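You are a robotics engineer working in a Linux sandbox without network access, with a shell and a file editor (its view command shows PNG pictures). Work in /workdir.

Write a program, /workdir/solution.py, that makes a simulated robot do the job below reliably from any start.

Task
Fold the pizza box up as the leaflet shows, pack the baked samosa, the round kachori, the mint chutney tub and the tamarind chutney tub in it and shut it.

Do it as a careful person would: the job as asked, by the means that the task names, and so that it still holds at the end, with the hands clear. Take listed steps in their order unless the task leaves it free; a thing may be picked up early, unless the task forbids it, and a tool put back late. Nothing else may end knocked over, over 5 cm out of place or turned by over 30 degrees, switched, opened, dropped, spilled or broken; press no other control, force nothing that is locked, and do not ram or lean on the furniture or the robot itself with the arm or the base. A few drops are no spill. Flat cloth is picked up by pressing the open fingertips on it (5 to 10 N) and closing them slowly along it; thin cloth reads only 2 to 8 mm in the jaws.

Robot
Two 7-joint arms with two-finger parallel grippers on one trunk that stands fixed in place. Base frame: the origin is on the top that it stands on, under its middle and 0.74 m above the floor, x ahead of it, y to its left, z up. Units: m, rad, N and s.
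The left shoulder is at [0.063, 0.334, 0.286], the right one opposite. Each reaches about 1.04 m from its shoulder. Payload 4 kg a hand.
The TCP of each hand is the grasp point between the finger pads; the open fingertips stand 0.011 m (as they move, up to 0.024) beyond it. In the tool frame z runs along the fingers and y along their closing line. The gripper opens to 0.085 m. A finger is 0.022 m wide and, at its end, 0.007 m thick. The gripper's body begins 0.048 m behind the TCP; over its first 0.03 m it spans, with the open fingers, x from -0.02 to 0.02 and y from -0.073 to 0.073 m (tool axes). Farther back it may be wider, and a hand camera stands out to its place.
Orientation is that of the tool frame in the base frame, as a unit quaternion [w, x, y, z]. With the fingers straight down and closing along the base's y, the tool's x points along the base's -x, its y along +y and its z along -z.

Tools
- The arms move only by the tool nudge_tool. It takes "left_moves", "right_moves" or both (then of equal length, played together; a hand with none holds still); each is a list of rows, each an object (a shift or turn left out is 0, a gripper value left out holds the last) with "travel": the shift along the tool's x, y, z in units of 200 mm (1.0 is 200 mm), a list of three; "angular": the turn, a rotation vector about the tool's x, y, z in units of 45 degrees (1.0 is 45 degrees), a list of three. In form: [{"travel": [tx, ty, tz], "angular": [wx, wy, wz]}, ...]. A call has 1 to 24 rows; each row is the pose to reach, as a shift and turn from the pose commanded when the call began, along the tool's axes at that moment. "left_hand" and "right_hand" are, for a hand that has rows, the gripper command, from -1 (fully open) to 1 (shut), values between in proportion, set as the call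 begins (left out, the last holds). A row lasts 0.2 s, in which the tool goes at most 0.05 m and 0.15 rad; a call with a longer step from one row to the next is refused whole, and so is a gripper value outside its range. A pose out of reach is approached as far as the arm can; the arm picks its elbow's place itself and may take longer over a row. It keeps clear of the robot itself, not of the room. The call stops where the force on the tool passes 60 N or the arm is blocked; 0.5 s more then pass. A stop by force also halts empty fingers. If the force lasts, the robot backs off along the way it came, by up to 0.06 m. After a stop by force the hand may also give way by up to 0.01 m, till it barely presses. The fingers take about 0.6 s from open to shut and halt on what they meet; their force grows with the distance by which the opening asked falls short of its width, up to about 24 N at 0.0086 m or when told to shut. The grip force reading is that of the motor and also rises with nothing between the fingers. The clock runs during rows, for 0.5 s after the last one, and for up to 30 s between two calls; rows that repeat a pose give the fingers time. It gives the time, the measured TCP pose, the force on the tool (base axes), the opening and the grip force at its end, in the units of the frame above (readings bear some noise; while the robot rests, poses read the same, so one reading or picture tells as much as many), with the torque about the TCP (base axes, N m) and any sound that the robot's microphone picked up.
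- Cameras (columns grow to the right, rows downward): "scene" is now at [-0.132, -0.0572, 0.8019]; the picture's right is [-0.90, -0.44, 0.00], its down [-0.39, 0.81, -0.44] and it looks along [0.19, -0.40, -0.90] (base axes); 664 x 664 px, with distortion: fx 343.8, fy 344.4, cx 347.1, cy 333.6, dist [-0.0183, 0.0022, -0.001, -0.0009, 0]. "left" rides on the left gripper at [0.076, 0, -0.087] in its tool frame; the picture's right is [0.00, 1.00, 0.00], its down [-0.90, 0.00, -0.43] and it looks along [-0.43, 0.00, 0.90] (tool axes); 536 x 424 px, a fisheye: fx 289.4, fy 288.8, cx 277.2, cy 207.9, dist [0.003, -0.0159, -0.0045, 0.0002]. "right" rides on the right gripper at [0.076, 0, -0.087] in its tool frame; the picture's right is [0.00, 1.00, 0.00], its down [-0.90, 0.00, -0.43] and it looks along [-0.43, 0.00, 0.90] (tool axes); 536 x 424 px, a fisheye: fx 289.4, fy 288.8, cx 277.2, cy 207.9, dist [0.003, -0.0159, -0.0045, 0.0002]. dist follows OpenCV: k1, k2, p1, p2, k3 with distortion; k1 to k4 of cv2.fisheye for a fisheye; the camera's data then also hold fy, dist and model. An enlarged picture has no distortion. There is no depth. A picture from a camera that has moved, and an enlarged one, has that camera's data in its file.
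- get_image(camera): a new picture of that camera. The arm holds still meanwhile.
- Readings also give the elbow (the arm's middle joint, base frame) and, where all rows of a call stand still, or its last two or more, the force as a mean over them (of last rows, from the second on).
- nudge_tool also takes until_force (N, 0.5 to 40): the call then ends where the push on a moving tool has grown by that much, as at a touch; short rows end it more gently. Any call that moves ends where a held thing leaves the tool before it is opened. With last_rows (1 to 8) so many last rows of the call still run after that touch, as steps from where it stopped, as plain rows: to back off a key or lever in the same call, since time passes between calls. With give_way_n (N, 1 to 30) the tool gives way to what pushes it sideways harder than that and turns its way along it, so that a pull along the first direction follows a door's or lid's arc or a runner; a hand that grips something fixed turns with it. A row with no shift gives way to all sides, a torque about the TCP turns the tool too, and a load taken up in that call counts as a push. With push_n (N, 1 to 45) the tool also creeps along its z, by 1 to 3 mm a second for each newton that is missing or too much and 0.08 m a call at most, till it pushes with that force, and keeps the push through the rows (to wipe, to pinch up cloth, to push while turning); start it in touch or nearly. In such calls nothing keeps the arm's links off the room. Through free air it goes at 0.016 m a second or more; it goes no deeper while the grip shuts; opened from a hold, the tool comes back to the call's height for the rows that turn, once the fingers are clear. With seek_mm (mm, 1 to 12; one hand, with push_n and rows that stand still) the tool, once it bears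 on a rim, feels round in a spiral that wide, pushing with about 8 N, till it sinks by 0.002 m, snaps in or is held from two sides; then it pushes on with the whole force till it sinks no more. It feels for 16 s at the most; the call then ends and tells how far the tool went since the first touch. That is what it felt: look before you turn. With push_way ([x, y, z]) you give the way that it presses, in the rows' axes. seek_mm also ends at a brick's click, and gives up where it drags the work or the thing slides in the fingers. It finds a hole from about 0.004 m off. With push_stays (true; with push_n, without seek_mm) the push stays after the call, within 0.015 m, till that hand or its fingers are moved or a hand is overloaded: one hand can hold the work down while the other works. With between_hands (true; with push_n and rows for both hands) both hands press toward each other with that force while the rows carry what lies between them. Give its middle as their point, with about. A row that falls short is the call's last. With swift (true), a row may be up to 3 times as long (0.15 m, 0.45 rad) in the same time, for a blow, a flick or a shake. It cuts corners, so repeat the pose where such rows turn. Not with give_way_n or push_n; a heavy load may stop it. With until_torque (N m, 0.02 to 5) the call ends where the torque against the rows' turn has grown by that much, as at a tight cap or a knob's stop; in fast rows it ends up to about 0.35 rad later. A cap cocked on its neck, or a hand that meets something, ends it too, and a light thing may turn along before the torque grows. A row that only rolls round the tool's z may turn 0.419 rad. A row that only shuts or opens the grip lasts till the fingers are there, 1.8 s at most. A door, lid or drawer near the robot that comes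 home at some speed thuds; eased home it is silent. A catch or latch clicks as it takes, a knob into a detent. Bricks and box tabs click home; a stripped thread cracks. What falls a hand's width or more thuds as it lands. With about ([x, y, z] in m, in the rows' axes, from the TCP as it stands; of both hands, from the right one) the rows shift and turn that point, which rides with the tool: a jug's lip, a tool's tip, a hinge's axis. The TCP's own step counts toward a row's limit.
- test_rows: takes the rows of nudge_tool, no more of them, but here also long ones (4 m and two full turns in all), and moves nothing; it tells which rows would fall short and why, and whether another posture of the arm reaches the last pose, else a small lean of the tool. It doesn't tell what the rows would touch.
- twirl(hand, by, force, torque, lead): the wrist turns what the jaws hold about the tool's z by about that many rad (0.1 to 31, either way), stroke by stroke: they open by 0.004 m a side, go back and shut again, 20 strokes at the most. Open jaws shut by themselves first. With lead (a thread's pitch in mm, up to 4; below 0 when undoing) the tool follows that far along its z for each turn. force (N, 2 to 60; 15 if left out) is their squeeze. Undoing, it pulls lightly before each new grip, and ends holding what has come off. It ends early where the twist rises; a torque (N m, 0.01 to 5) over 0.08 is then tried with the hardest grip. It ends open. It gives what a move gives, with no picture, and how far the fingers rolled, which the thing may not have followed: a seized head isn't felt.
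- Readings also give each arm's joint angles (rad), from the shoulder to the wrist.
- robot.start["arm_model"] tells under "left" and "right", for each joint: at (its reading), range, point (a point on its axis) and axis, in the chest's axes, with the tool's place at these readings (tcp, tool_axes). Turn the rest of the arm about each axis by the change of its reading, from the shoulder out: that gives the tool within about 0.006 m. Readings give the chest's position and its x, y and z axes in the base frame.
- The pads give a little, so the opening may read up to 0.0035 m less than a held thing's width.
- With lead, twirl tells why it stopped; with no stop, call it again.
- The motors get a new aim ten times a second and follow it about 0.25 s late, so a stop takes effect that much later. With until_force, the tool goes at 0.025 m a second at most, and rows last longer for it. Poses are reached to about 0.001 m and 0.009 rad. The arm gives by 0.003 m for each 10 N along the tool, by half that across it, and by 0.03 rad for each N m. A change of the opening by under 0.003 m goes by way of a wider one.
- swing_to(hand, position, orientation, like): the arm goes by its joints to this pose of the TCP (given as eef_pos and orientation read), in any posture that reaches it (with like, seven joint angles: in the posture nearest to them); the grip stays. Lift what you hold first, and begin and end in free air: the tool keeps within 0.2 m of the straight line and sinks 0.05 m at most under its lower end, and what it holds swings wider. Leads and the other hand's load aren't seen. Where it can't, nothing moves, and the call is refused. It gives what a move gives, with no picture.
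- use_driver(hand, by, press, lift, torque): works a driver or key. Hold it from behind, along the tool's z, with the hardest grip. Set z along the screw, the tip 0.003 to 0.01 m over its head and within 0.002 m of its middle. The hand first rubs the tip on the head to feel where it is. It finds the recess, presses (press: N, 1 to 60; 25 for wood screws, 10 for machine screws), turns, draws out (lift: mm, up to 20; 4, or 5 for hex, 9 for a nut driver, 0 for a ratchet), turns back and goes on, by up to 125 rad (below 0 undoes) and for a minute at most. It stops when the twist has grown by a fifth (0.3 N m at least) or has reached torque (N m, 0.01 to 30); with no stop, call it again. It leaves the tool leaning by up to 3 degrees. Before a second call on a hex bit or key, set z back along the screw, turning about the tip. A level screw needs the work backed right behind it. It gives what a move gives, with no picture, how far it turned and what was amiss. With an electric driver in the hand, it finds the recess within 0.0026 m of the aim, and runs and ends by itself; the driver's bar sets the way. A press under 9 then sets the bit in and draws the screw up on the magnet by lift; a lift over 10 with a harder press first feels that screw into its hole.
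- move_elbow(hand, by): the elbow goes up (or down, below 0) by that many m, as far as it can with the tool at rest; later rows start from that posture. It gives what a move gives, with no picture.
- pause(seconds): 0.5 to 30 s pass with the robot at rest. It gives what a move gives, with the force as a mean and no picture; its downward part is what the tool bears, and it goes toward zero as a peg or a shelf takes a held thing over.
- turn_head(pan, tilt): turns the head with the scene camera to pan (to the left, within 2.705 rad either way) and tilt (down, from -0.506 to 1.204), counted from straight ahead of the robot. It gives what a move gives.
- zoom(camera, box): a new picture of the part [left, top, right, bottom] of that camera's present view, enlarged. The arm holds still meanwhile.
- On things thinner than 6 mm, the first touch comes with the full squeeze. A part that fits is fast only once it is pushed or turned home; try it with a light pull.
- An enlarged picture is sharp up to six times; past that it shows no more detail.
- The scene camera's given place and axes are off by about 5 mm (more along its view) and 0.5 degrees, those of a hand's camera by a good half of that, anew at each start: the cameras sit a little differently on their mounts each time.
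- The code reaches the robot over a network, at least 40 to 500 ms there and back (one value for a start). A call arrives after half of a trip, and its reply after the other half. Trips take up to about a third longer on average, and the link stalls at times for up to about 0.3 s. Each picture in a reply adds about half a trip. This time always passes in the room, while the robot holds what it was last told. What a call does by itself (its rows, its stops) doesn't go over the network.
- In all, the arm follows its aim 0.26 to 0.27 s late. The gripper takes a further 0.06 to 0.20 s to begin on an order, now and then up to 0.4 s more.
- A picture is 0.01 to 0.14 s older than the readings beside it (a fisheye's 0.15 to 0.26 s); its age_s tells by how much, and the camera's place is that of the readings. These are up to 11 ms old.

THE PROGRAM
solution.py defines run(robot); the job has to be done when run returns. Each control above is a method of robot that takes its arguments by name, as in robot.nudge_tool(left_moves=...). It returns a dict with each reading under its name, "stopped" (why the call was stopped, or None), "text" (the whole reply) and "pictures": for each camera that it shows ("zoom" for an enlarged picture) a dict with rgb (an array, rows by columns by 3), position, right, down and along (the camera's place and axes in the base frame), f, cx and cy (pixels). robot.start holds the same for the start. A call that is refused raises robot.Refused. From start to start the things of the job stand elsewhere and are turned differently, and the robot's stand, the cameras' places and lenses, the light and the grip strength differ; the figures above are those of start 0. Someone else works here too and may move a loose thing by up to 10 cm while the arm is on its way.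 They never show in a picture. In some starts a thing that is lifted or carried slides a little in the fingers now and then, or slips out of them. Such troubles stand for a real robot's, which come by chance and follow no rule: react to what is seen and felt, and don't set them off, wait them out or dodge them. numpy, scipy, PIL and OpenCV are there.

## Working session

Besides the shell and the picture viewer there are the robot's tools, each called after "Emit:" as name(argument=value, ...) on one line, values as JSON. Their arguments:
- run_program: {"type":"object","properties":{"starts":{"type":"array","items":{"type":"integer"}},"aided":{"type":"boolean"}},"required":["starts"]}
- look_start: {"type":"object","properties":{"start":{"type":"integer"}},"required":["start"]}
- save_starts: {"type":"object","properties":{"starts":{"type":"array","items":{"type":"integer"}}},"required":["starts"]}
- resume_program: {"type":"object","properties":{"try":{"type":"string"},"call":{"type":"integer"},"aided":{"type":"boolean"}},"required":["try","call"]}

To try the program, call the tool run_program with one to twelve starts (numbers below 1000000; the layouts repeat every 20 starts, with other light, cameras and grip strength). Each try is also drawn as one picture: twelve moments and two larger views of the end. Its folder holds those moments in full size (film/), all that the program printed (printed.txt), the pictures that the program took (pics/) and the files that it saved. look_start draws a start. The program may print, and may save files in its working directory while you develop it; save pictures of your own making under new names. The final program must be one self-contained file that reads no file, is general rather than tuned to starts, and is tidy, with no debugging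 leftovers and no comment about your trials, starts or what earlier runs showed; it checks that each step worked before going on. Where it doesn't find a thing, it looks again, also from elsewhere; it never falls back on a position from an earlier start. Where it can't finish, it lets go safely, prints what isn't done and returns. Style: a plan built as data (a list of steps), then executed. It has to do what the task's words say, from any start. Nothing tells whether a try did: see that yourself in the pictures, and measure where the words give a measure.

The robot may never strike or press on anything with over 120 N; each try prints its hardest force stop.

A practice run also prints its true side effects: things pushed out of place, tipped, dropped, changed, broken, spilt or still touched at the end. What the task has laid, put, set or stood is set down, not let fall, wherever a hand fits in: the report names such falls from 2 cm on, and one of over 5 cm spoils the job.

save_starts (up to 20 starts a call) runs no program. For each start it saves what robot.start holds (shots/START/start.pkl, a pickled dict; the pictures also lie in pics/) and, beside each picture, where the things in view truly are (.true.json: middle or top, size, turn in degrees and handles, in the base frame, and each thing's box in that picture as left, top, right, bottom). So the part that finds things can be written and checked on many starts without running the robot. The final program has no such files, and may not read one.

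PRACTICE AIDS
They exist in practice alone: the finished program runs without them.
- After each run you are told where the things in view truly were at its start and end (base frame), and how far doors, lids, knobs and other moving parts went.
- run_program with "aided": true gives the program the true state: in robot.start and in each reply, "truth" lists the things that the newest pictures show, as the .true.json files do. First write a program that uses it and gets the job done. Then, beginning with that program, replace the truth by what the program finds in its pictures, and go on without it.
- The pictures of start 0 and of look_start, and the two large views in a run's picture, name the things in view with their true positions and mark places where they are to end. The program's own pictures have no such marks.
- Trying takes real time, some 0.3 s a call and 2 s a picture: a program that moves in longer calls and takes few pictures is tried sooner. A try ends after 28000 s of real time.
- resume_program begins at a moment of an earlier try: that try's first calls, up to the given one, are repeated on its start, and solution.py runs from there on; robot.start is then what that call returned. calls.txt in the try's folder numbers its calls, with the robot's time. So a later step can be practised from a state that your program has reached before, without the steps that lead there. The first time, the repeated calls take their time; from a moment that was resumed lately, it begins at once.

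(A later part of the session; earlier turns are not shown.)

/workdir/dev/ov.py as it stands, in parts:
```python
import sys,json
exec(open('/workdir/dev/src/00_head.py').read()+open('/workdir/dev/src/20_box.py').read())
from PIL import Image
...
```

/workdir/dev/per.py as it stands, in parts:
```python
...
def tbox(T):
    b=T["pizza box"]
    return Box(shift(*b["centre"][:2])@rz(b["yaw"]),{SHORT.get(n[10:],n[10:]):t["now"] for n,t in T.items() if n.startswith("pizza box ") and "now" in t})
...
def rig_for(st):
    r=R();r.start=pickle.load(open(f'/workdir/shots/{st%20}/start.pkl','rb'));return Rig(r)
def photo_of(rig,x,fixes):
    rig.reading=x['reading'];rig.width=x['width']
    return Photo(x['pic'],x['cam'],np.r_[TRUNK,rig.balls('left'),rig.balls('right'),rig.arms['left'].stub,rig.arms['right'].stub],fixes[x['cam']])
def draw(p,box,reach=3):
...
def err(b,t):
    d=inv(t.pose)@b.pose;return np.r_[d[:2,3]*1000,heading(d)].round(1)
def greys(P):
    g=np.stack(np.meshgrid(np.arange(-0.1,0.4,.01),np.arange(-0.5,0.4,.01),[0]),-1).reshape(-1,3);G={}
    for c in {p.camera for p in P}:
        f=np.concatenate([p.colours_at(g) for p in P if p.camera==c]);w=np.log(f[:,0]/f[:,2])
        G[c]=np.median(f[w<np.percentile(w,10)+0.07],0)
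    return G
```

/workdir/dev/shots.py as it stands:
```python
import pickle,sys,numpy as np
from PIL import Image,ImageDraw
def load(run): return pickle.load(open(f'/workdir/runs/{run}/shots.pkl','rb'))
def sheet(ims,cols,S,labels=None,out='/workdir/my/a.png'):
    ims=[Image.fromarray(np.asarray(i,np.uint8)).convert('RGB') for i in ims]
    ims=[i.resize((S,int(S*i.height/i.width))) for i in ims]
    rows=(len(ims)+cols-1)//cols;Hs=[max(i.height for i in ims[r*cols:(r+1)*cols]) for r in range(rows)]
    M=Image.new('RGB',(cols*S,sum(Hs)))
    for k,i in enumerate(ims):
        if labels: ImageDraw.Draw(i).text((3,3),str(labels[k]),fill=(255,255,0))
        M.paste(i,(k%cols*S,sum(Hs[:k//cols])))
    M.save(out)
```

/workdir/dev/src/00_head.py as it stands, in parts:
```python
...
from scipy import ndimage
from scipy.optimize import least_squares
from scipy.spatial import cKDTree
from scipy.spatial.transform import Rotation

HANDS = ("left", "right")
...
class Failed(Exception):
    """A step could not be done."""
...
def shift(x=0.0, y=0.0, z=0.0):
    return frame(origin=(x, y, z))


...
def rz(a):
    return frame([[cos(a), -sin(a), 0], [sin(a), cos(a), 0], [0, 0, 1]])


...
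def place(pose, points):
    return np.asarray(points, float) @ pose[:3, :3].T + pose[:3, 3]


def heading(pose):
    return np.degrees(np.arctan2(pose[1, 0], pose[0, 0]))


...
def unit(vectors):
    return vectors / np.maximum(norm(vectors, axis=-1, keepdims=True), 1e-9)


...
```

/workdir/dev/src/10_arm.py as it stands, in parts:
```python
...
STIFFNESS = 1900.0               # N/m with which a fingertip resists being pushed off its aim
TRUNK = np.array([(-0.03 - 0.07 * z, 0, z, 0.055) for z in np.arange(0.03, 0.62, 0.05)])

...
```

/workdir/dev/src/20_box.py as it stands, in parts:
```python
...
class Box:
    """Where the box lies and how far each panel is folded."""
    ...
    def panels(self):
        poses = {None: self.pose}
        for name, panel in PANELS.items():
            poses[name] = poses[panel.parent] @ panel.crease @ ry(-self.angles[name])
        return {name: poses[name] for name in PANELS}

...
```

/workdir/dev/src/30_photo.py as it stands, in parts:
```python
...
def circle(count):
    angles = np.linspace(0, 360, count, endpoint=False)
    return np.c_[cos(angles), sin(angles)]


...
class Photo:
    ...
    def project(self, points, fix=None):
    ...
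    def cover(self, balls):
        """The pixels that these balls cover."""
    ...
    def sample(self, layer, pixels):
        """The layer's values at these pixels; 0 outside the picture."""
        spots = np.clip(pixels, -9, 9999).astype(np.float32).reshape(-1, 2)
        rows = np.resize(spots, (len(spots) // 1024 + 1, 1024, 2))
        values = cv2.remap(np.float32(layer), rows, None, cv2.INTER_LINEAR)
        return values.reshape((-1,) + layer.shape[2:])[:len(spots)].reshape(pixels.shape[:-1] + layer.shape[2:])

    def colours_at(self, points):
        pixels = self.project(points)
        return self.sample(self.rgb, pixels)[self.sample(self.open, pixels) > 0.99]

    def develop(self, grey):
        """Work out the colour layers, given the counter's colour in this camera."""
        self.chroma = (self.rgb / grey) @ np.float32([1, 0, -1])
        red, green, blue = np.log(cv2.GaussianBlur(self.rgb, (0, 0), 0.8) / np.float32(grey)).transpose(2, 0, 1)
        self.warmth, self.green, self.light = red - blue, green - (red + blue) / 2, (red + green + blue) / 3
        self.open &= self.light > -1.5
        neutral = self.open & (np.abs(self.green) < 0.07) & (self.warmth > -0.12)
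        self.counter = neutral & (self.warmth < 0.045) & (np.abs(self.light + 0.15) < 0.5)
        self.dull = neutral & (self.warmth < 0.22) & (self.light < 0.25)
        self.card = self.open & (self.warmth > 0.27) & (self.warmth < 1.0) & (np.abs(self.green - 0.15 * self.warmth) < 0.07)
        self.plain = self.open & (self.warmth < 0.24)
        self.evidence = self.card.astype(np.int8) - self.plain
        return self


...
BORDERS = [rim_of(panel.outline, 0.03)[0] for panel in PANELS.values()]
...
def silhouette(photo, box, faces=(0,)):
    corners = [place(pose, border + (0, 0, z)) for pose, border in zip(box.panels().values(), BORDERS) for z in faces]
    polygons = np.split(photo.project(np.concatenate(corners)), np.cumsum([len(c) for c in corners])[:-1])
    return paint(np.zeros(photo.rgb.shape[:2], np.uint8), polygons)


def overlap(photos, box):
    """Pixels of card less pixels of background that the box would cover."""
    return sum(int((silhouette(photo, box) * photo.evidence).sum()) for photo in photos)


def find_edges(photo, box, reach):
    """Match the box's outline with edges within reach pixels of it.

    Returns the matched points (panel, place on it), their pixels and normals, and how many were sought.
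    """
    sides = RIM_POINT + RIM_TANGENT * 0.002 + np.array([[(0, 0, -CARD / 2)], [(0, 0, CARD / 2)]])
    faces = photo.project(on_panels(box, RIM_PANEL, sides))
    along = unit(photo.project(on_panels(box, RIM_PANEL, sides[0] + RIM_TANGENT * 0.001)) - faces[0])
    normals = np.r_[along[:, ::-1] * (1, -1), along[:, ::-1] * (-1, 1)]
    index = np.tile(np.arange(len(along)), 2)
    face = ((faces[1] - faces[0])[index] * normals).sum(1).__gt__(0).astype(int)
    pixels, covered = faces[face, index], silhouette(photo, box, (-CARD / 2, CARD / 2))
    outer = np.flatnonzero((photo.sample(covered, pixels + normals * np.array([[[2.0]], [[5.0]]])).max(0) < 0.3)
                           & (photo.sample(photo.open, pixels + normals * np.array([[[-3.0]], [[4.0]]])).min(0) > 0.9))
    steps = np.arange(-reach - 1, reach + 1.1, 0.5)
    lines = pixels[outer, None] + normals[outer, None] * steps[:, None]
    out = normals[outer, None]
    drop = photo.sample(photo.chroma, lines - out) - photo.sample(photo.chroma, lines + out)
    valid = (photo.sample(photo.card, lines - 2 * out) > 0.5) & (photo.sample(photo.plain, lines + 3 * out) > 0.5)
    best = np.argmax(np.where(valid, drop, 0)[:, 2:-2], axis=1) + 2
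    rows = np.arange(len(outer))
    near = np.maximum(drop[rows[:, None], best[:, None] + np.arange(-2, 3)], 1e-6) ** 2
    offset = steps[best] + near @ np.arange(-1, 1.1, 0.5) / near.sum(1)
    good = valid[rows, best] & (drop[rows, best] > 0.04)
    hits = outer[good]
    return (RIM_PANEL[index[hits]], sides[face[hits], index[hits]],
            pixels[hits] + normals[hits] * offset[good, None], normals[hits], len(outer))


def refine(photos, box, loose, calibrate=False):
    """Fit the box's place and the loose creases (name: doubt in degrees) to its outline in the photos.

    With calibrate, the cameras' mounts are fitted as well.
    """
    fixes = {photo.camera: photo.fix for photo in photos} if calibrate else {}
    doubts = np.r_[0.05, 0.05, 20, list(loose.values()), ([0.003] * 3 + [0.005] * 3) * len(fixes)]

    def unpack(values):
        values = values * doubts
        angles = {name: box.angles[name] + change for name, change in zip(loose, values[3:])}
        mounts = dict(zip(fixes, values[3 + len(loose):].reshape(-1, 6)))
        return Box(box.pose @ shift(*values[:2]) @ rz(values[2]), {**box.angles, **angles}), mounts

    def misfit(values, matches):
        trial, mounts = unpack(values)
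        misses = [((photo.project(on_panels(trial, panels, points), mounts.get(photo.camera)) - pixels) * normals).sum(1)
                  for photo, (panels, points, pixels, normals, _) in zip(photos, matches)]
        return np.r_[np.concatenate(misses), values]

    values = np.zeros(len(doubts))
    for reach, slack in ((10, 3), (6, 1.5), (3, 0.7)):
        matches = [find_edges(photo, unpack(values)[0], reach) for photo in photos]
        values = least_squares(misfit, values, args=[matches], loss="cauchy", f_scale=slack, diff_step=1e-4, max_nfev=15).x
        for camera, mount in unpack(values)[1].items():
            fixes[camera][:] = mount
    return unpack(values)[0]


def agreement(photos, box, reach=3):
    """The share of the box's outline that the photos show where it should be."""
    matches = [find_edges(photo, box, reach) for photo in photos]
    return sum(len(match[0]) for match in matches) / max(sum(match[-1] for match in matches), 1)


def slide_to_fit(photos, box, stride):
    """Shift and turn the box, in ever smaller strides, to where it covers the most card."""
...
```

View /workdir/my/a.png

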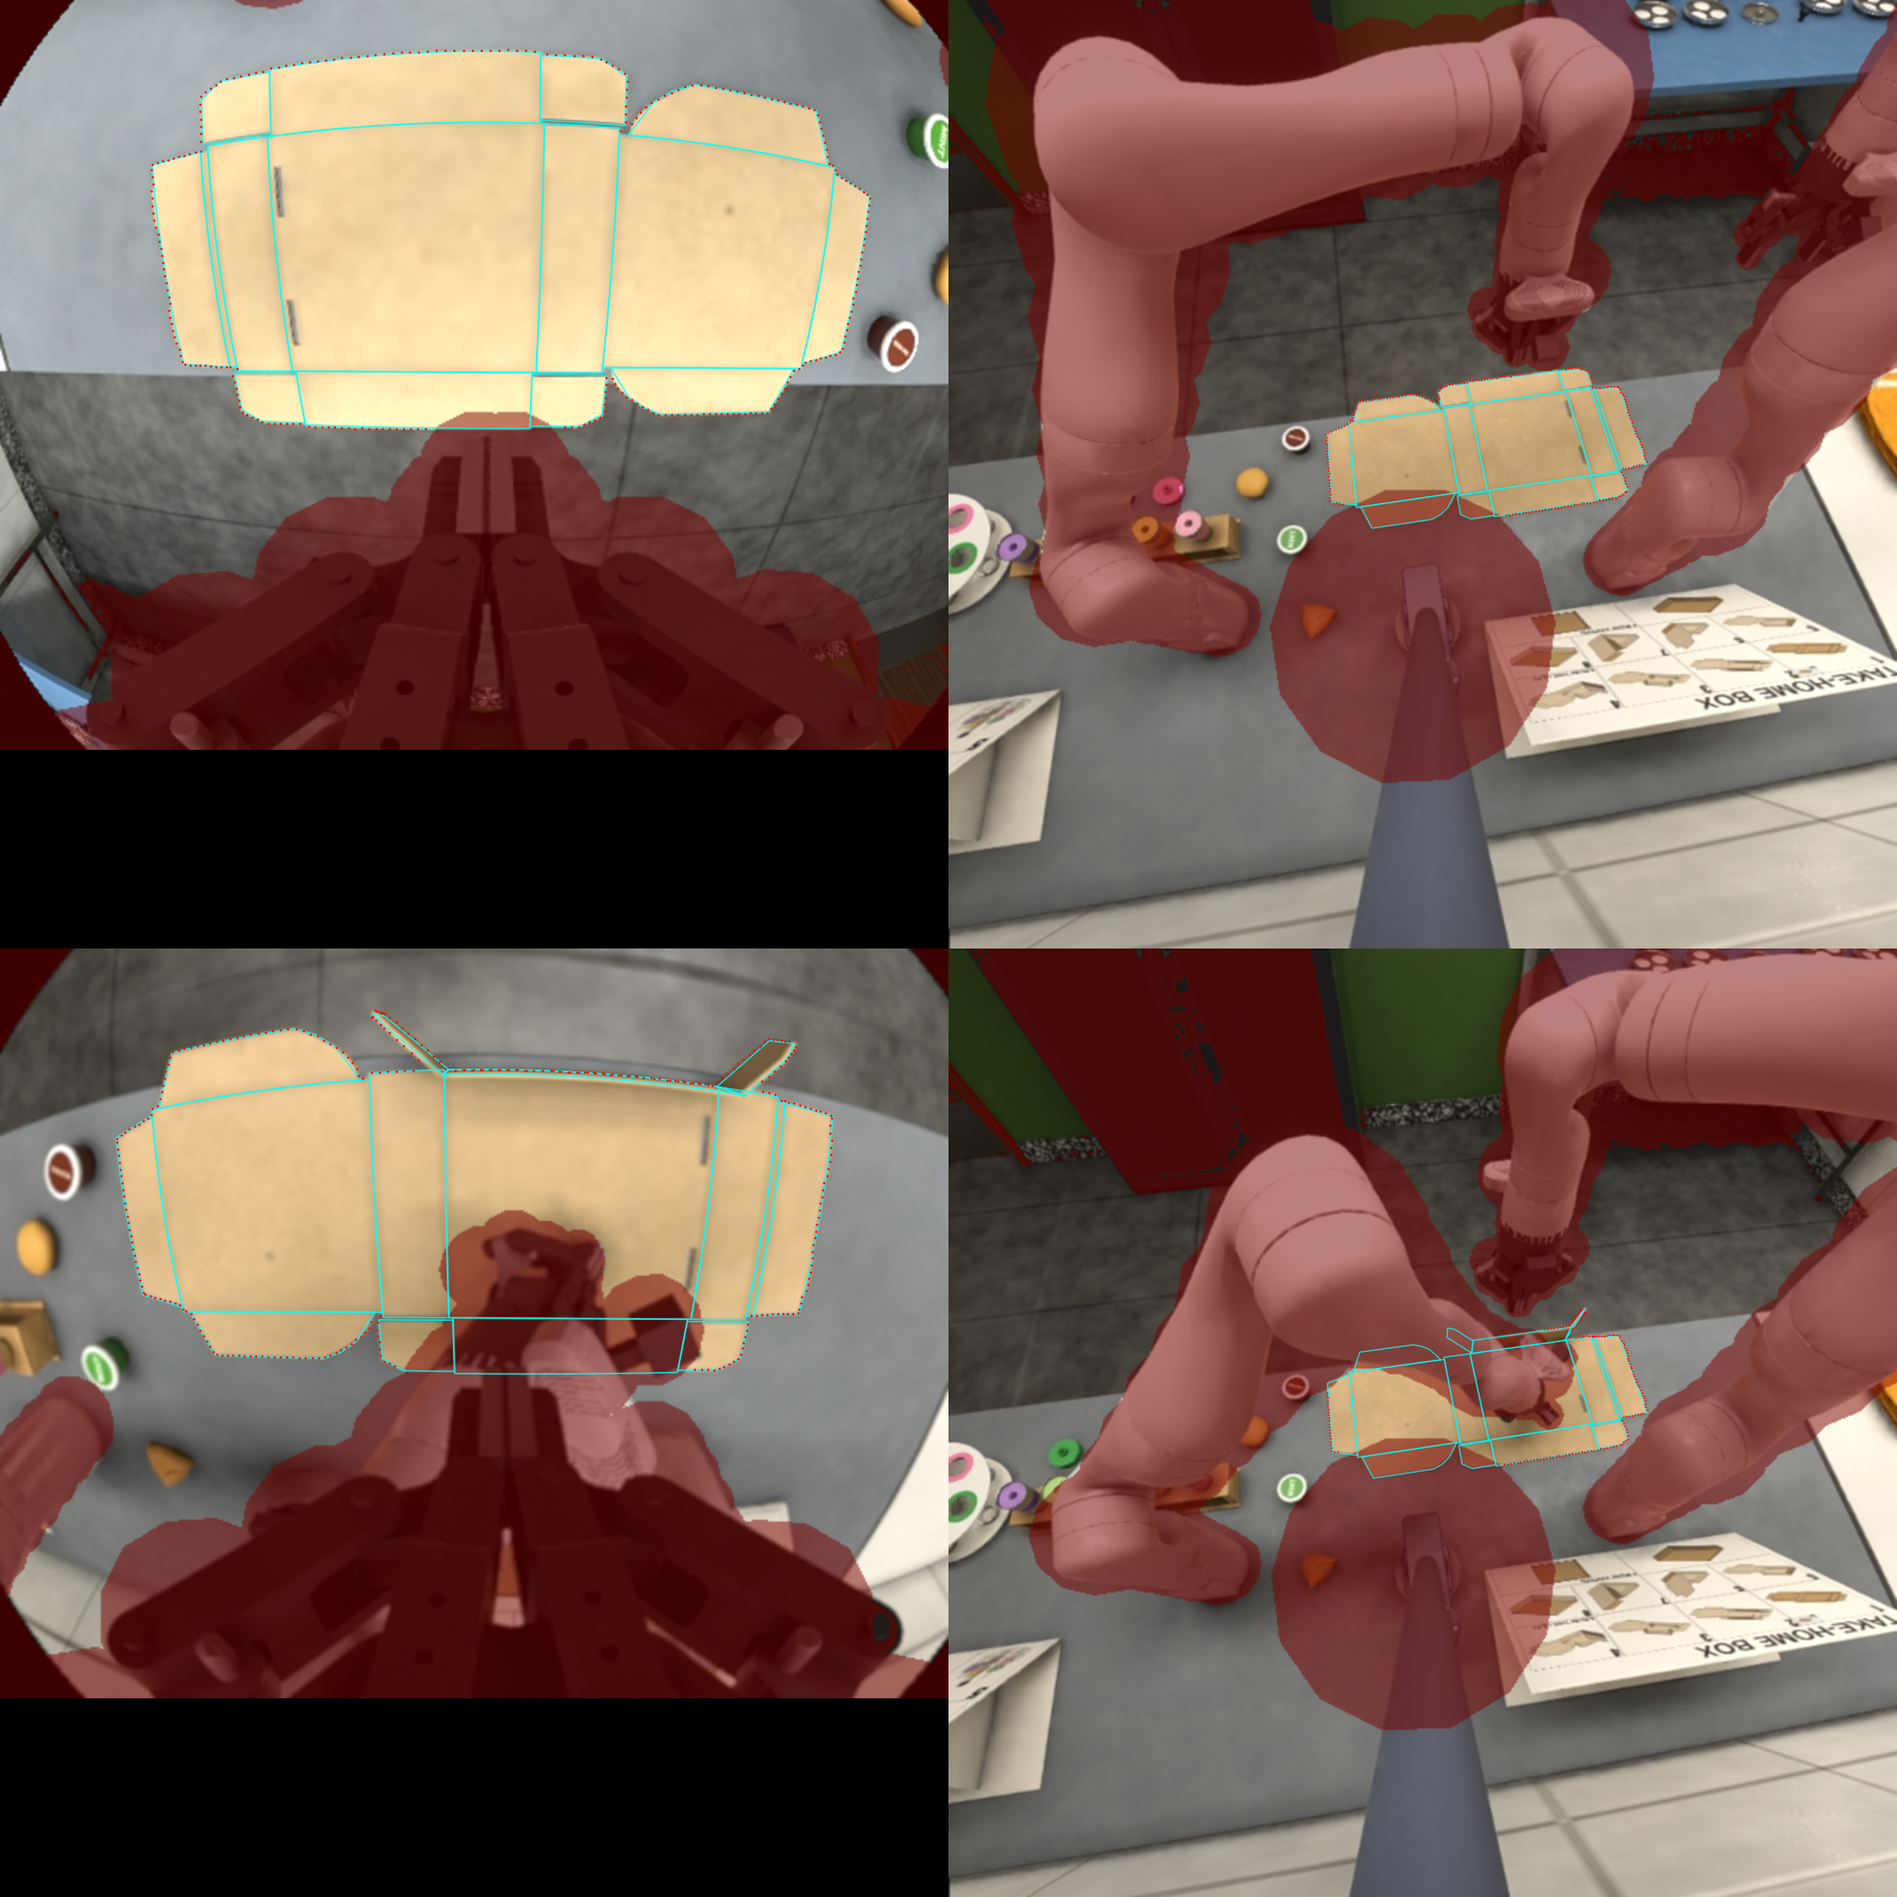

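```bash
cd /workdir; sed -i 's/np.arange(0.03, 0.62, 0.05)/np.arange(0.03, 0.9, 0.05)/' dev/src/10_arm.py
python3 - <<'E'
p='/workdir/dev/src/30_photo.py';s=open(p).read()
s=s.replace("""        self.card = self.open & (self.warmth > 0.27) & (self.warmth < 1.0) & (np.abs(self.green - 0.15 * self.warmth) < 0.07)
        self.plain = self.open & (self.warmth < 0.24)
""","""        self.plain = self.open & (self.warmth < 0.22)
        self.card = self.open & ~self.plain & (self.warmth < 1.0) & (np.abs(self.green - 0.15 * self.warmth) < 0.08)
        self.pastry = self.open & (self.warmth > 0.66) & (np.abs(self.green - 0.2 * self.warmth) < 0.11)
""")
s=s.replace("""    def colours_at(self, points):
        pixels = self.project(points)
        return self.sample(self.rgb, pixels)[self.sample(self.open, pixels) > 0.99]
""","""    def at(self, points, *layers):
        pixels = self.project(points)
        return [self.sample(getattr(self, layer), pixels) for layer in layers]
""")
s=s.replace("    face = ((faces[1] - faces[0])[index] * normals).sum(1).__gt__(0).astype(int)\n","    face = np.argmax((faces[:, index] * normals).sum(-1), axis=0)\n")
s=s.replace("""        values = least_squares(misfit, values, args=[matches], loss="cauchy", f_scale=slack, diff_step=1e-4, max_nfev=15).x
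""","""        for _ in range(3):
            misses = misfit(values, matches)
            slopes = np.array([misfit(values + step, matches) - misses for step in 1e-3 * np.eye(len(values))]) / 1e-3
            weighted = slopes / (1 + (misses / slack) ** 2)
            values = values - np.linalg.solve(weighted @ slopes.T + np.eye(len(values)), weighted @ misses + values)
""").replace("        return np.r_[np.concatenate(misses), values]\n","        return np.concatenate(misses)\n")
open(p,'w').write(s)
p='/workdir/dev/src/00_head.py';s=open(p).read()
s=s.replace("from scipy.optimize import least_squares\nfrom scipy.spatial import cKDTree\n","")
open(p,'w').write(s)
E
cat > dev/src/40_scene.py <<'E'


# ---------------------------------------------------------------- the snacks

Snack = namedtuple("Snack", "radius height")
SNACKS = {"baked samosa": Snack(0.034, 0.026), "round kachori": Snack(0.028, 0.027),
          "mint chutney tub": Snack(0.024, 0.032), "tamarind chutney tub": Snack(0.024, 0.032)}
Sighting = namedtuple("Sighting", "name quality pose")
FINE = 0.0015


def level_grid(middle, half, step, z):
    offsets = np.arange(-half, half + step / 2, step)
    return np.stack(np.meshgrid(middle[0] + offsets, middle[1] + offsets, [z], indexing="ij"), -1)[:, :, 0]


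def ring_mean(layer, inner, outer):
    radius = norm(level_grid((0, 0), FINE * np.ceil(outer / FINE), FINE, 0), axis=-1)
    ring = (radius >= inner) & (radius <= outer)
    return cv2.filter2D(layer, -1, np.float32(ring / ring.sum()))


def spot_tubs(photo, middle, half):
    """A tub shows a white rim round a green or a dark red top."""
    grid = level_grid(middle, half, FINE, SNACKS["mint chutney tub"].height)
    light, warmth, green, seen = photo.at(grid, "light", "warmth", "green", "open")
    white = np.clip(light, -0.3, 1) - np.abs(warmth) - np.abs(green)
    score = ring_mean(white, 0.020, 0.023) - np.maximum(ring_mean(white, 0.027, 0.031), ring_mean(white, 0.006, 0.016))
    score *= ring_mean(seen, 0, 0.024) > 0.8
    greenness = ring_mean(green, 0.006, 0.016)
    for i, j in np.argwhere((score == ndimage.maximum_filter(score, 21)) & (score > 0.15)):
        name = "mint chutney tub" if greenness[i, j] > 0.12 else "tamarind chutney tub"
        yield Sighting(name, min(score[i, j] / 0.5, 1), shift(*grid[i, j, :2]))


def spot_pastries(photo, middle, half):
    """A pastry is an orange patch of the right size, round or three-cornered; a corner lies along its x."""
    grid = level_grid(middle, half, FINE, 0.012)
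    pastry, warmth, green, seen = photo.at(grid, "pastry", "warmth", "green", "open")
    labels, count = ndimage.label(ndimage.binary_fill_holes(ndimage.binary_opening(pastry > 0.5, iterations=3)))
    cut = ndimage.binary_dilation(seen < 0.5, iterations=2, border_value=1)
    for label in np.flatnonzero(np.abs(np.bincount(labels.ravel()) * FINE ** 2 - 0.0021) < 0.0009):
        patch = labels == label
        centre = grid[patch].mean(0)
        spokes = (grid[patch] - centre) @ (1, 1j, 0)
        oval, corners = [(spokes ** n).sum() / (np.abs(spokes) ** n).sum() for n in (2, 3)]
        hue = np.median(green[patch] / warmth[patch].clip(0.1))
        if cut[patch].any() or abs(oval) > 0.3 or hue > 0.3 or np.abs(spokes).max() > 0.043:
            continue
        name = "baked samosa" if abs(corners) > 0.17 else "round kachori"
        yield Sighting(name, 1 - abs(oval), shift(*centre[:2]) @ rz(np.degrees(np.angle(corners)) / 3))


def spot_snacks(photos, middle=None, half=0.33):
    """The pose of each snack that the photos agree on, taken from the photo that shows it best."""
    sightings = []
    for photo in photos:
        eye = photo.mount[:3, 3]
        window = eye + photo.mount[:3, 2] * eye[2] * 0.7 if middle is None else middle
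        for sighting in itertools.chain(spot_tubs(photo, window, half), spot_pastries(photo, window, half)):
            steepness = unit(eye - sighting.pose[:3, 3])[2]
            sightings.append(sighting._replace(quality=sighting.quality * steepness ** 2))

    def support(one):
        return one.quality + sum(other.quality for other in sightings
                                 if other.name == one.name and norm(other.pose[:2, 3] - one.pose[:2, 3]) < 0.015)

    return {sighting.name: sighting.pose for sighting in sorted(sightings, key=support)}


# ---------------------------------------------------------------- the room

CELL, TALLEST = 0.01, 0.28        # the map's grain, and the height above which nothing stands on the counter
GROUND = level_grid((0.2, -0.05), 1.15, CELL, 0)[45:-45]


def grey_of(photos, points):
    """The counter's colour: the coolest one that is common at these points."""
    colours = np.concatenate([rgb[seen > 0.99] for rgb, seen in (photo.at(points, "rgb", "open") for photo in photos)])
    warmth = np.log(colours[:, 0] / colours[:, 2])
    return np.median(colours[np.abs(warmth - np.percentile(warmth, 22)) < 0.03], axis=0)


class Scene:
    """What is known of the counter and of the things on it."""

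    def __init__(self):
        self.box, self.snacks = None, {}
        self.bare = np.zeros(GROUND.shape[:2], bool)
        self.heights = np.zeros(GROUND.shape[:2])
        self.field = np.ones(GROUND.shape[:2] + (2,))
        self.to_wall, self.wall, self.edge = np.zeros(3), 1.0, -1.0

    def find_counter(self, photos):
        """The counter is a grey strip with the wall along one side and the floor beyond the other."""
        views = np.array([photo.at(GROUND, "counter", "plain", "light", "open") for photo in photos])
        self.bare = ndimage.binary_opening(views[:, 0].max(0) > 0.9, iterations=2)
        near = norm(GROUND, axis=-1) < 0.95
        votes = np.where(self.bare, 2.5, -1.0 * (views[:, 1].max(0) > 0.9))[near]
        strips = []
        for across in np.c_[circle(360)[:180], np.zeros(180)]:
            sums = np.cumsum(np.bincount(np.int32((GROUND[near] @ across + 1) / CELL), votes, 200))
            gains = np.triu(sums - sums[:, None], 40)
            low, high = np.unravel_index(np.argmax(gains), gains.shape)
            strips.append((gains.max(), across, (low + 1) * CELL - 1, (high + 1) * CELL - 1))
        _, across, low, high = max(strips, key=lambda strip: strip[0])
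        light = np.where(views[:, 3] > 0.99, views[:, 2], np.nan)
        beyond = [np.nanmedian(light[:, near & (np.abs(GROUND @ across - at) < 0.1)]) for at in (low - 0.15, high + 0.15)]
        self.to_wall, self.wall, self.edge = (across, high, low) if beyond[1] > beyond[0] else (-across, -low, -high)
        self.bare &= (GROUND @ self.to_wall > self.edge) & (GROUND @ self.to_wall < self.wall)

    def find_blank(self, photos):
        card = np.max([photo.at(GROUND, "card")[0] for photo in photos], axis=0) > 0.5
        labels, _ = ndimage.label(ndimage.binary_opening(card & ~self.bare, iterations=6))
        if not labels.any():
            raise Failed("the box is not in sight")
        points = GROUND[labels == np.argmax(np.bincount(labels.ravel())[1:]) + 1]
        axis = np.linalg.svd(points - points.mean(0), full_matrices=False)[2][0]
        middle = shift(*points.mean(0)) @ rz(np.degrees(np.arctan2(axis[1], axis[0])))
        trials = [slide_to_fit(photos, Box(middle @ rz(turn) @ shift(y=-0.08)), 0.03) for turn in (90, -90)]
        box = refine(photos, max(trials, key=lambda trial: overlap(photos, trial)), {}, calibrate=True)
        if agreement(photos, box) < 0.7:
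            raise Failed("the box is not in sight")
        self.box = box

    def carve(self, photos):
        """Map what else stands on the counter: space is empty where a camera sees through it."""
        levels = np.arange(0, TALLEST + CELL, CELL)
        voxels = GROUND[:, :, None] + levels[:, None] * (0, 0, 1)
        empty, blocked = voxels @ self.to_wall < self.edge + 2 * CELL, 0
        snacks = np.array([np.r_[pose[:2, 3], 0.016, 0.042] for pose in self.snacks.values()]).reshape(-1, 4)
        for photo in photos:
            blank = ndimage.binary_dilation(silhouette(photo, self.box), iterations=4)
            counter = photo.counter | (blank & (photo.card | photo.dull)) | (photo.cover(snacks) & photo.open)
            eye, pixels = photo.mount[:3, 3], photo.project(voxels)
            on_ground = eye + (voxels - eye) * eye[2] / (eye[2] - voxels[..., 2:])
            floor = on_ground @ self.to_wall < self.edge + 2 * CELL
            for clear, where in ((counter, True), (counter | photo.dull, floor)):
                empty |= where & (photo.sample(ndimage.binary_opening(clear, iterations=2), pixels) > 0.5)
            blocked = blocked + (photo.sample(photo.open, pixels) > 0.99)
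        solid = ~empty & (blocked > 0)
        solid = np.cumprod(solid, axis=2, dtype=bool) | (solid & (blocked > 3))
        heights = (solid * (levels + CELL)).max(2)
        self.heights = ndimage.grey_closing(ndimage.grey_opening(heights, 2), 3)
        above = np.arange(0, 0.45, CELL) >= self.heights[..., None]
        self.field = ndimage.distance_transform_edt(above, CELL) - CELL / 2

    def clutter(self, points):
        """How far points are from the wall and from the mapped things."""
        cells = np.moveaxis((points - GROUND[0, 0]) / CELL, -1, 0)
        return np.minimum(ndimage.map_coordinates(self.field, cells, order=1, mode="nearest"),
                          self.wall - points @ self.to_wall)

    def distance(self, points, skip=()):
        """How far points are from everything but the box, the counter and the snacks to skip."""
        nearest = self.clutter(points)
        for name, pose in self.snacks.items():
            if name not in skip:
                aside = norm(points[..., :2] - pose[:2, 3], axis=-1) - SNACKS[name].radius
                over = points[..., 2] - SNACKS[name].height - pose[2, 3]
                nearest = np.minimum(nearest, np.hypot(aside.clip(0), over.clip(0)) + np.maximum(aside, over).clip(None, 0))
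        return nearest
E
python3 - <<'E'
p='/workdir/dev/per.py';s=open(p).read()
s=s.replace("np.r_[TRUNK,rig.balls","np.r_[rig.balls")
s=s[:s.index('def greys')]+'''
def survey(run,st):
    S=[x for x in load(run) if x['tag'] in('head','survey')];rig=rig_for(st);fixes={c:np.zeros(6) for c in('scene','left','right')}
    P=[photo_of(rig,x,fixes) for x in S];sc=Scene();by={c:[p for p in P if p.camera==c] for c in fixes}
    G={'scene':grey_of(by['scene'],level_grid((0.15,0),0.25,CELL,0))};[p.develop(G['scene']) for p in by['scene']]
    sc.find_counter(by['scene'])
    for c in HANDS:
        G[c]=grey_of(by[c],GROUND[sc.bare]);[p.develop(G[c]) for p in by[c]]
    H=by['left']+by['right']
    sc.find_blank(H);sc.snacks=spot_snacks(H);sc.carve(P)
    return sc,P,S,G,fixes,rig
def mapim(sc,extra=()):
    im=cv2.applyColorMap(np.uint8(sc.heights/0.3*255),cv2.COLORMAP_JET)[...,::-1].copy();im[sc.heights==0]=(90,90,90)
    w=GROUND@sc.to_wall;im[w<sc.edge]=(20,20,20);im[w>sc.wall]=(230,230,230);im=cv2.resize(im,None,fx=3,fy=3,interpolation=cv2.INTER_NEAREST)
    px=lambda p:np.round(((np.asarray(p)[...,:2]-GROUND[0,0,:2])/CELL*3+1))[...,::-1].astype(np.int32)
    for k,b in enumerate([sc.box]+list(extra)):
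        for pose,bd in zip(b.panels().values(),BORDERS): cv2.polylines(im,[px(place(pose,bd))],True,(230,190,120) if k==0 else (255,255,255),1)
    for n,p in sc.snacks.items(): cv2.circle(im,tuple(px(p[:3,3])),8,{'b':(255,120,0),'r':(255,220,0),'m':(0,255,0),'t':(255,0,0)}[n[0]],-1)
    for c in((0.06,0.33),(0.06,-0.33),(-0.03,0)): cv2.circle(im,tuple(px(c)),14,(255,255,255),2)
    return im[::-1,::-1].copy()
'''
open(p,'w').write(s)
E
cat > /tmp/t5.py <<'E'
exec(open('/workdir/dev/per.py').read())
ims=[];L=[]
for st in (0,1,2,3,5,6,11,14,17,18,23,43):
    t0=time.time();sc,P,S,G,fixes,rig=survey(f'035_start{st}',st);T=S[-1]['truth']
    print(st,'t %.1f'%(time.time()-t0),sc.to_wall[:2].round(2),round(sc.wall,2),round(sc.edge,2),'box',err(sc.box,tbox(T)),*[f"{n[:5]} {((sc.snacks[n][:2,3]-T[n]['centre'][:2])*1000).round()}" if n in sc.snacks else n+' MISSING' for n in SNACKS], 'baked samosa' in sc.snacks and round((heading(sc.snacks['baked samosa'])-T['baked samosa']['yaw'])%120))
    ims.append(mapim(sc));L.append(st)
sheet(ims,3,660,L)
E
python3 /tmp/t5.py
```

```text
0 t 2.8 [-1.   -0.02] 0.29 -0.42 box [-1.6 -0.7 -0.4] baked [8. 1.] round [0. 3.] mint  [1. 2.] tamar [1. 2.] 89
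1 t 2.8 [-1. -0.] 0.29 -0.41 box [-2.6 -1.7 -0.4] baked [10.  2.] round [ 4. -0.] mint  [4. 0.] tamar [ 4. -1.] 90
2 t 2.7 [-1.   -0.02] 0.3 -0.41 box [-4.  -0.8  0.5] baked [ 3. -5.] round [ 2. -1.] mint  [ 4. -0.] tamar [ 2. -2.] 90
3 t 2.6 [-1. -0.] 0.28 -0.41 box [-0.6  5.3  0.2] baked [ 2. 11.] round [-1.  5.] mint  [1. 5.] tamar [-1.  5.] 88
5 t 2.6 [-1. -0.] 0.28 -0.41 box [-1.5 -4.2  0.4] baked [ 4. -4.] round [1. 3.] mint  [2. 2.] tamar [1. 1.] 90
6 t 2.1 [0.53 0.85] 0.25 -0.29 box [ 3.3 -2.2  0. ] baked [8. 0.] round [2. 1.] mint  [3. 1.] tamar [1. 1.] 89
11 t 2.7 [1. 0.] 0.65 -0.06 box [ 1.2 -1.5 -0.5] baked [ 9. -1.] round [ 1. -1.] mint  [ 1. -1.] tamar [ 1. -1.] 88
14 t 2.6 [-1. -0.] 0.29 -0.42 box [-1.1 -0.8 -0.3] baked [-5.  4.] round [-0. -0.] mint  [-1.  1.] tamar [-1.  1.] 90
17 t 2.5 [-1. -0.] 0.29 -0.46 box [-5.2  0.   0.2] baked [ 8. -3.] round [5. 0.] mint  [4. 0.] tamar [ 7. -1.] 90
18 t 2.6 [1. 0.] 0.65 -0.06 box [ 3.9 -0.3 -0.4] baked [-2. -2.] round [3. 1.] mint  [6. 0.] tamar [5. 0.] 90
23 t 2.5 [-1. -0.] 0.29 -0.42 box [ 2.4  1.5 -0. ] baked [5. 6.] round [2. 1.] mint  [3. 0.] tamar [ 3. -1.] 88
43 t 2.5 [-1. -0.] 0.29 -0.41 box [ 0.3 -1.   0.1] baked [2. 3.] round [-0. -2.] mint  [ 1. -3.] tamar [-1. -2.] 88
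```

View /workdir/my/a.png

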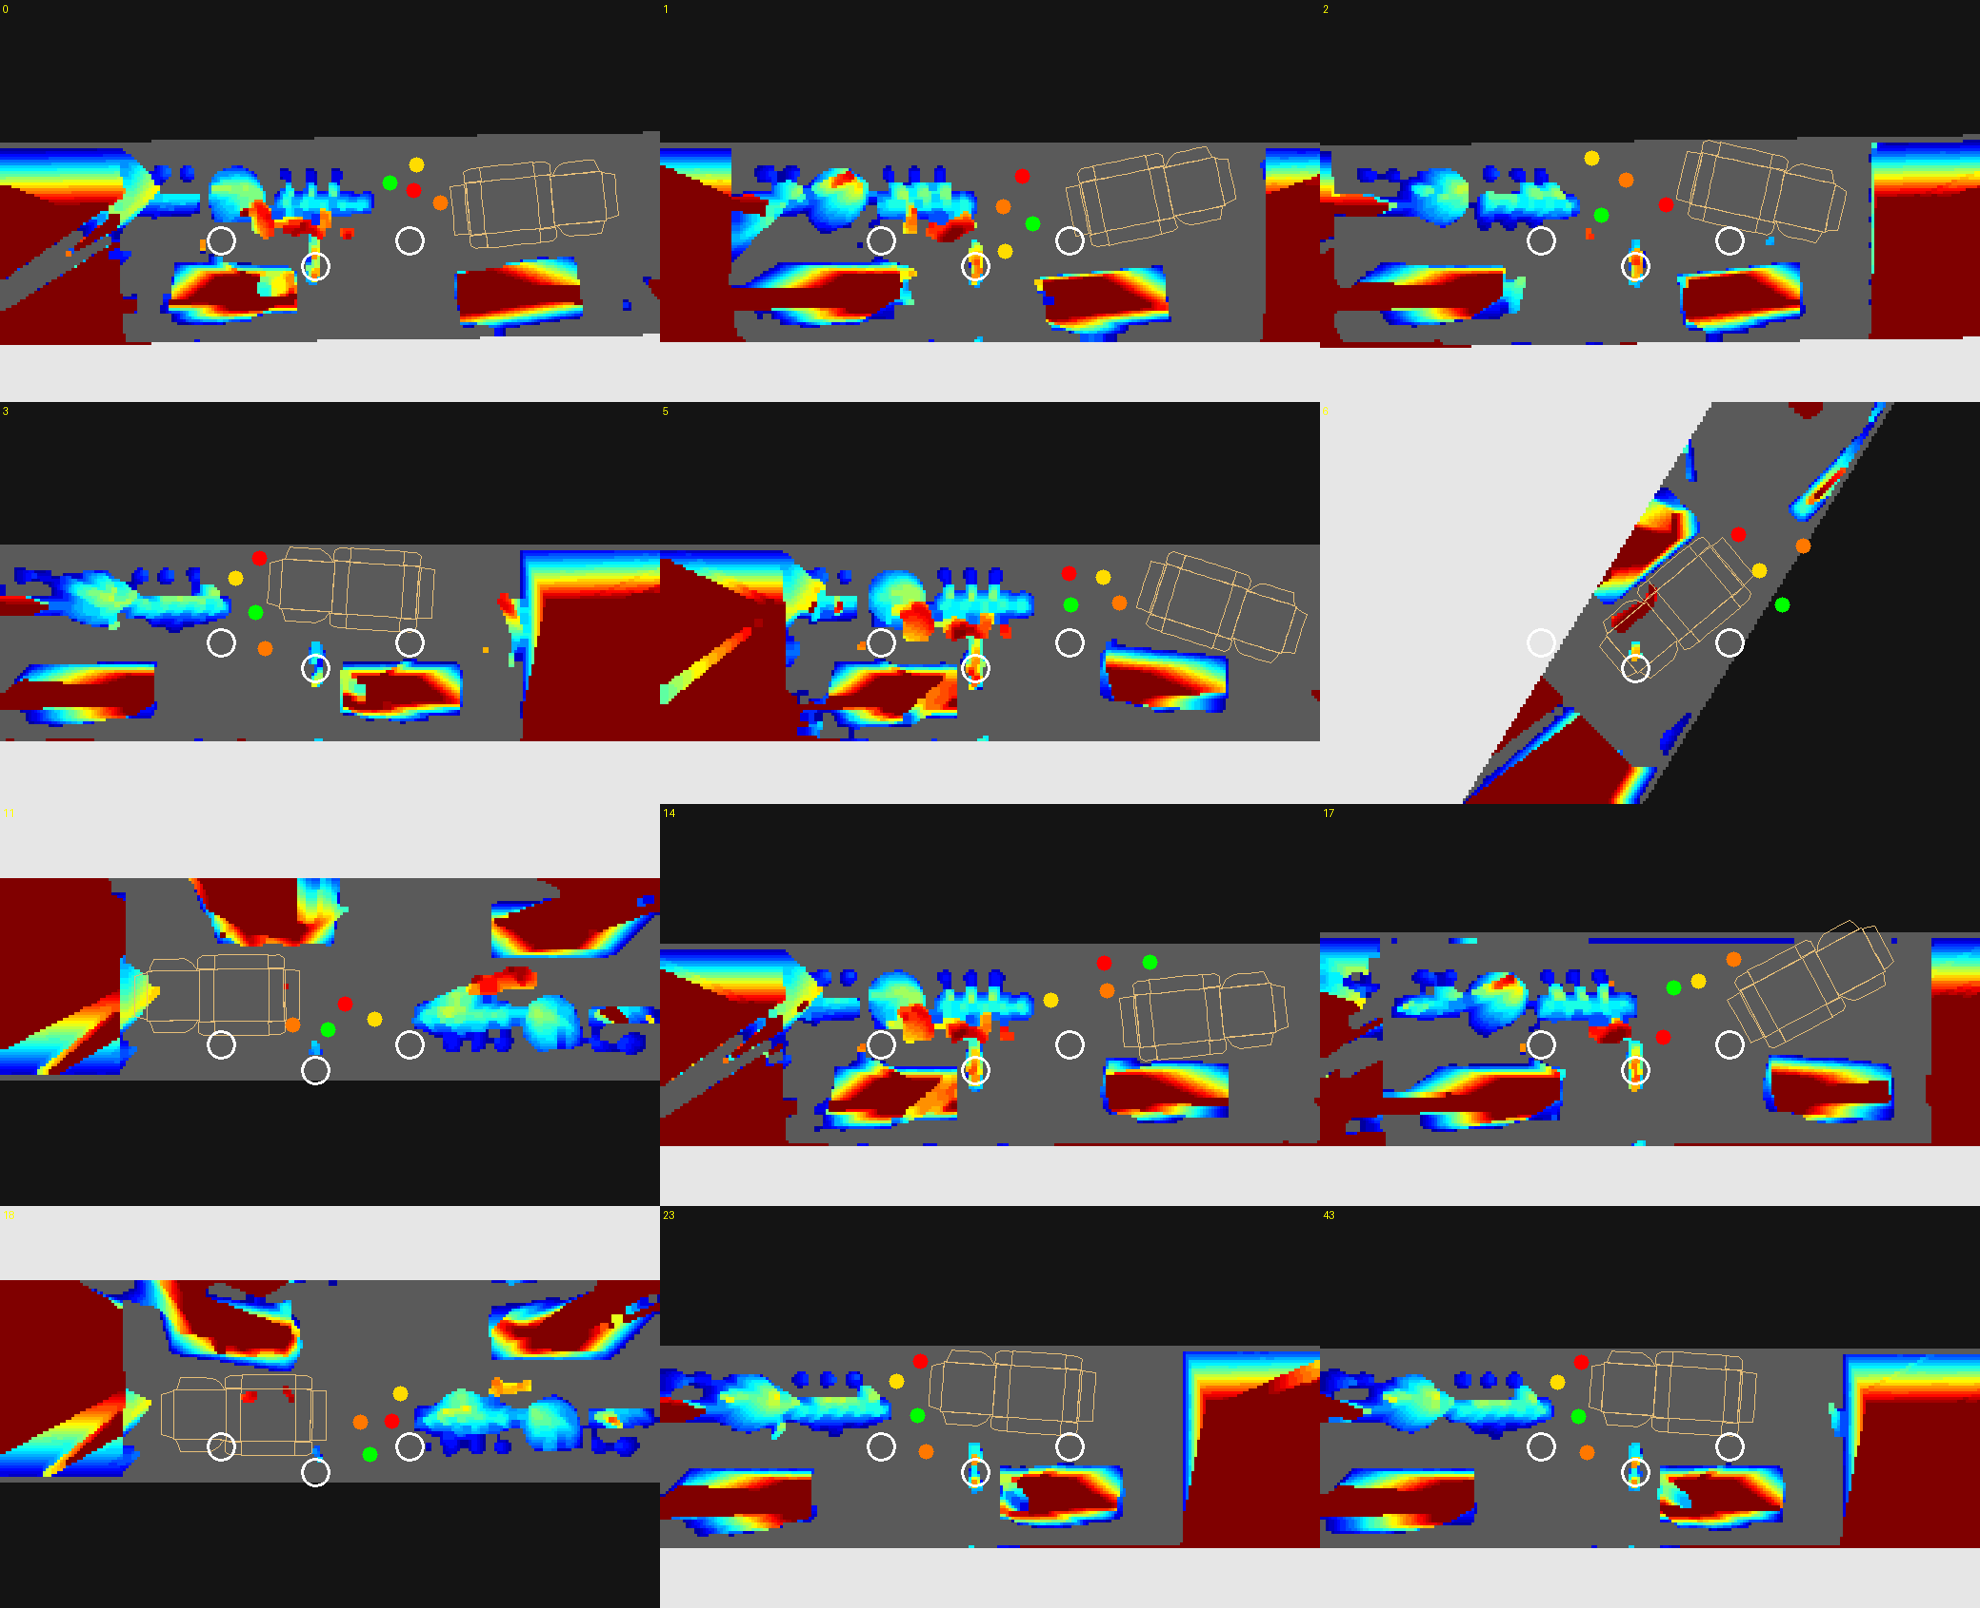

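```bash
cd /workdir; cat > /tmp/t6.py <<'E'
exec(open('/workdir/dev/per.py').read())
ims=[];L=[]
for st in (0,6,11,17,18,43):
    sc,P,S,G,fixes,rig=survey(f'035_start{st}',st)
    v=np.array([p.at(GROUND,'counter','plain','dull') for p in P[:3]]).max(0)>0.9
    im=np.zeros(GROUND.shape,np.uint8);im[v[1]]=200;im[v[2]]=(120,0,160);im[v[0]]=(0,0,255);im[ndimage.binary_opening(v[0],iterations=2)]=(0,160,255)
    ims.append(im[::-1,::-1]);L.append(st)
sheet(ims,3,600,L)
E
python3 /tmp/t6.py
```

```text
(no output)
```

View /workdir/my/a.png

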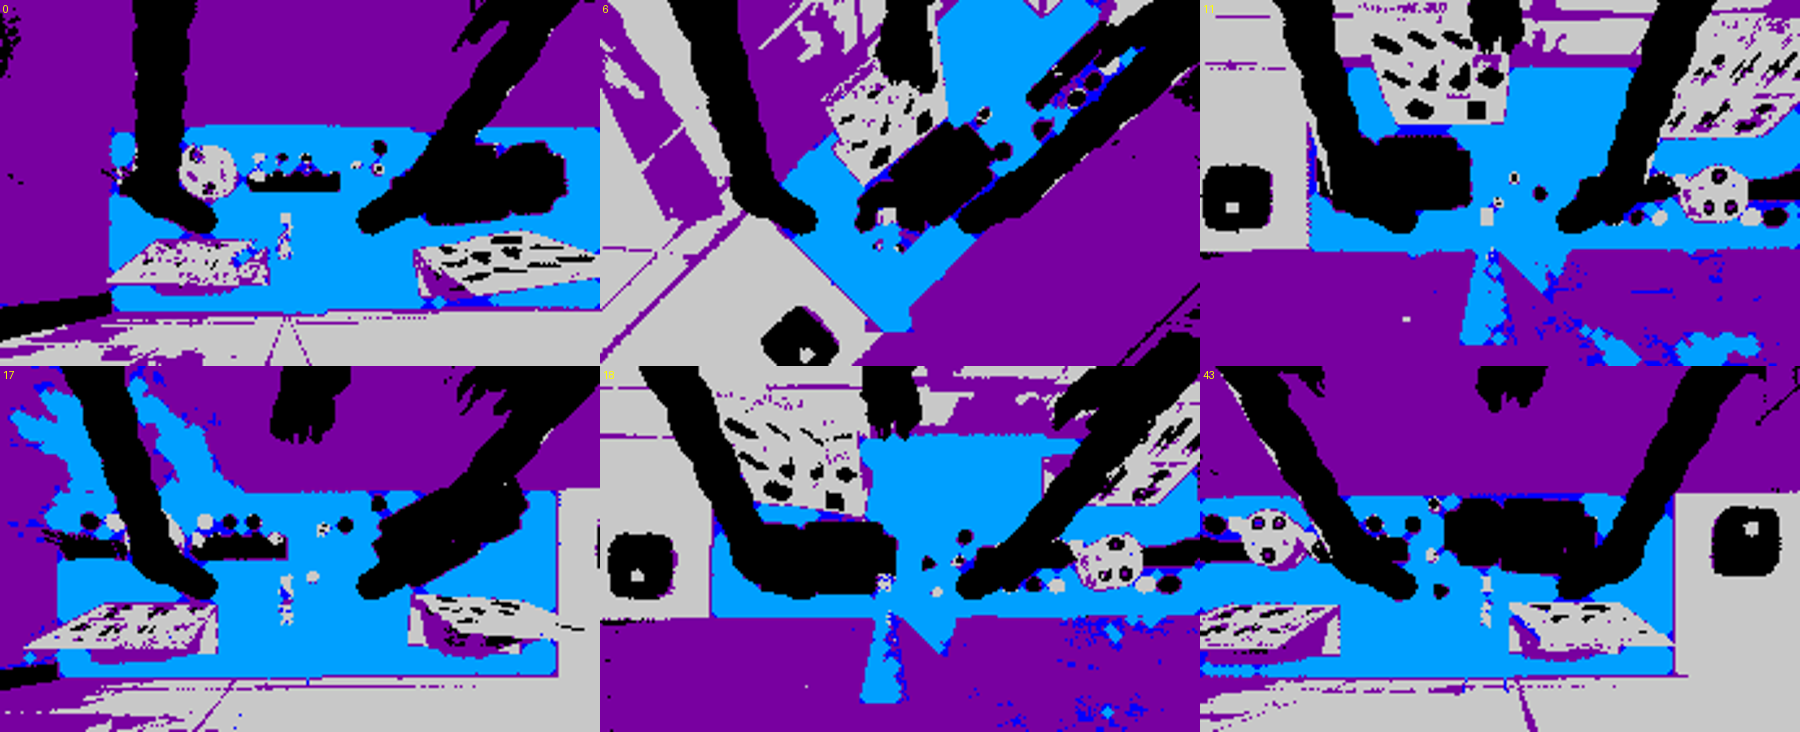

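```bash
cd /workdir; python3 - <<'E'
p='/workdir/dev/src/40_scene.py';s=open(p).read()
a=s.index("        near = norm(GROUND, axis=-1) < 0.95");b=s.index("        light = np.where")
s=s[:a]+'''        near = norm(GROUND, axis=-1) < 0.97
        border = near & ndimage.binary_dilation(ndimage.binary_opening((views[:, 1].max(0) > 0.9) & ~self.bare, iterations=2), iterations=2)
        slopes = np.stack(np.gradient(ndimage.gaussian_filter(np.float32(self.bare), 1)), -1)[border]
        strips = []
        for across in np.c_[circle(720)[:360], np.zeros(360)]:
            rise = np.bincount(np.int32((GROUND[border] @ across + 1) / CELL), (slopes @ across[:2]) ** 3, 200)
            rise = ndimage.gaussian_filter1d(rise, 1)
            gains = np.tril(np.triu(rise[:, None] - rise, 60), 80)
            low, high = np.unravel_index(np.argmax(gains), gains.shape)
            strips.append((gains.max(), across, (low + 0.5) * CELL - 1, (high + 0.5) * CELL - 1))
        _, across, low, high = max(strips, key=lambda strip: strip[0])
'''+s[b:]
s=s.replace("""        solid = ~empty & (blocked > 0)
        solid = np.cumprod(solid, axis=2, dtype=bool) | (solid & (blocked > 3))
        heights = (solid * (levels + CELL)).max(2)
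""","""        heights = CELL * np.cumprod(seen & ~empty, axis=2).sum(2)
""").replace("empty, blocked = voxels @ self.to_wall < self.edge + 2 * CELL, 0","empty, seen = voxels @ self.to_wall < self.edge + 2 * CELL, False").replace("blocked = blocked + (photo.sample(photo.open, pixels) > 0.99)","seen = seen | (photo.sample(photo.open, pixels) > 0.99)")
open(p,'w').write(s)
p='/workdir/dev/src/30_photo.py';s=open(p).read()
s=s.replace("(self.warmth > -0.12)","(self.warmth > -0.07)")
open(p,'w').write(s)
E
python3 /tmp/t5.py | cut -c1-60
```

```text
0 t 3.3 [-1. -0.] 0.29 -0.43 box [-1.6 -0.7 -0.4] baked [8. 
1 t 3.1 [-1. -0.] 0.29 -0.4 box [-2.6 -1.7 -0.4] baked [10. 
2 t 3.1 [-1.   -0.01] 0.3 -0.4 box [-4.  -0.8  0.5] baked [ 
3 t 3.2 [-1. -0.] 0.28 -0.42 box [-0.6  5.4  0.2] baked [ 1.
5 t 2.8 [-1. -0.] 0.28 -0.42 box [-1.5 -4.2  0.4] baked [ 4.
6 t 2.2 [0.7  0.71] 0.44 -0.26 box [ 3.3 -2.2  0. ] baked [8
11 t 2.8 [1. 0.] 0.64 -0.05 box [ 1.2 -1.5 -0.5] baked [ 9. 
14 t 2.9 [-1. -0.] 0.29 -0.42 box [-1.1 -0.8 -0.3] baked [-5
17 t 3.0 [-1. -0.] 0.29 -0.43 box [-5.3  0.   0.2] baked [ 8
18 t 3.0 [1.   0.01] 0.64 -0.06 box [ 4.  -0.3 -0.4] baked [
23 t 2.8 [-1.   -0.01] 0.3 -0.42 box [ 2.4  1.5 -0. ] baked 
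43 t 2.9 [-1. -0.] 0.29 -0.42 box [ 0.3 -1.   0.1] baked [2.
```

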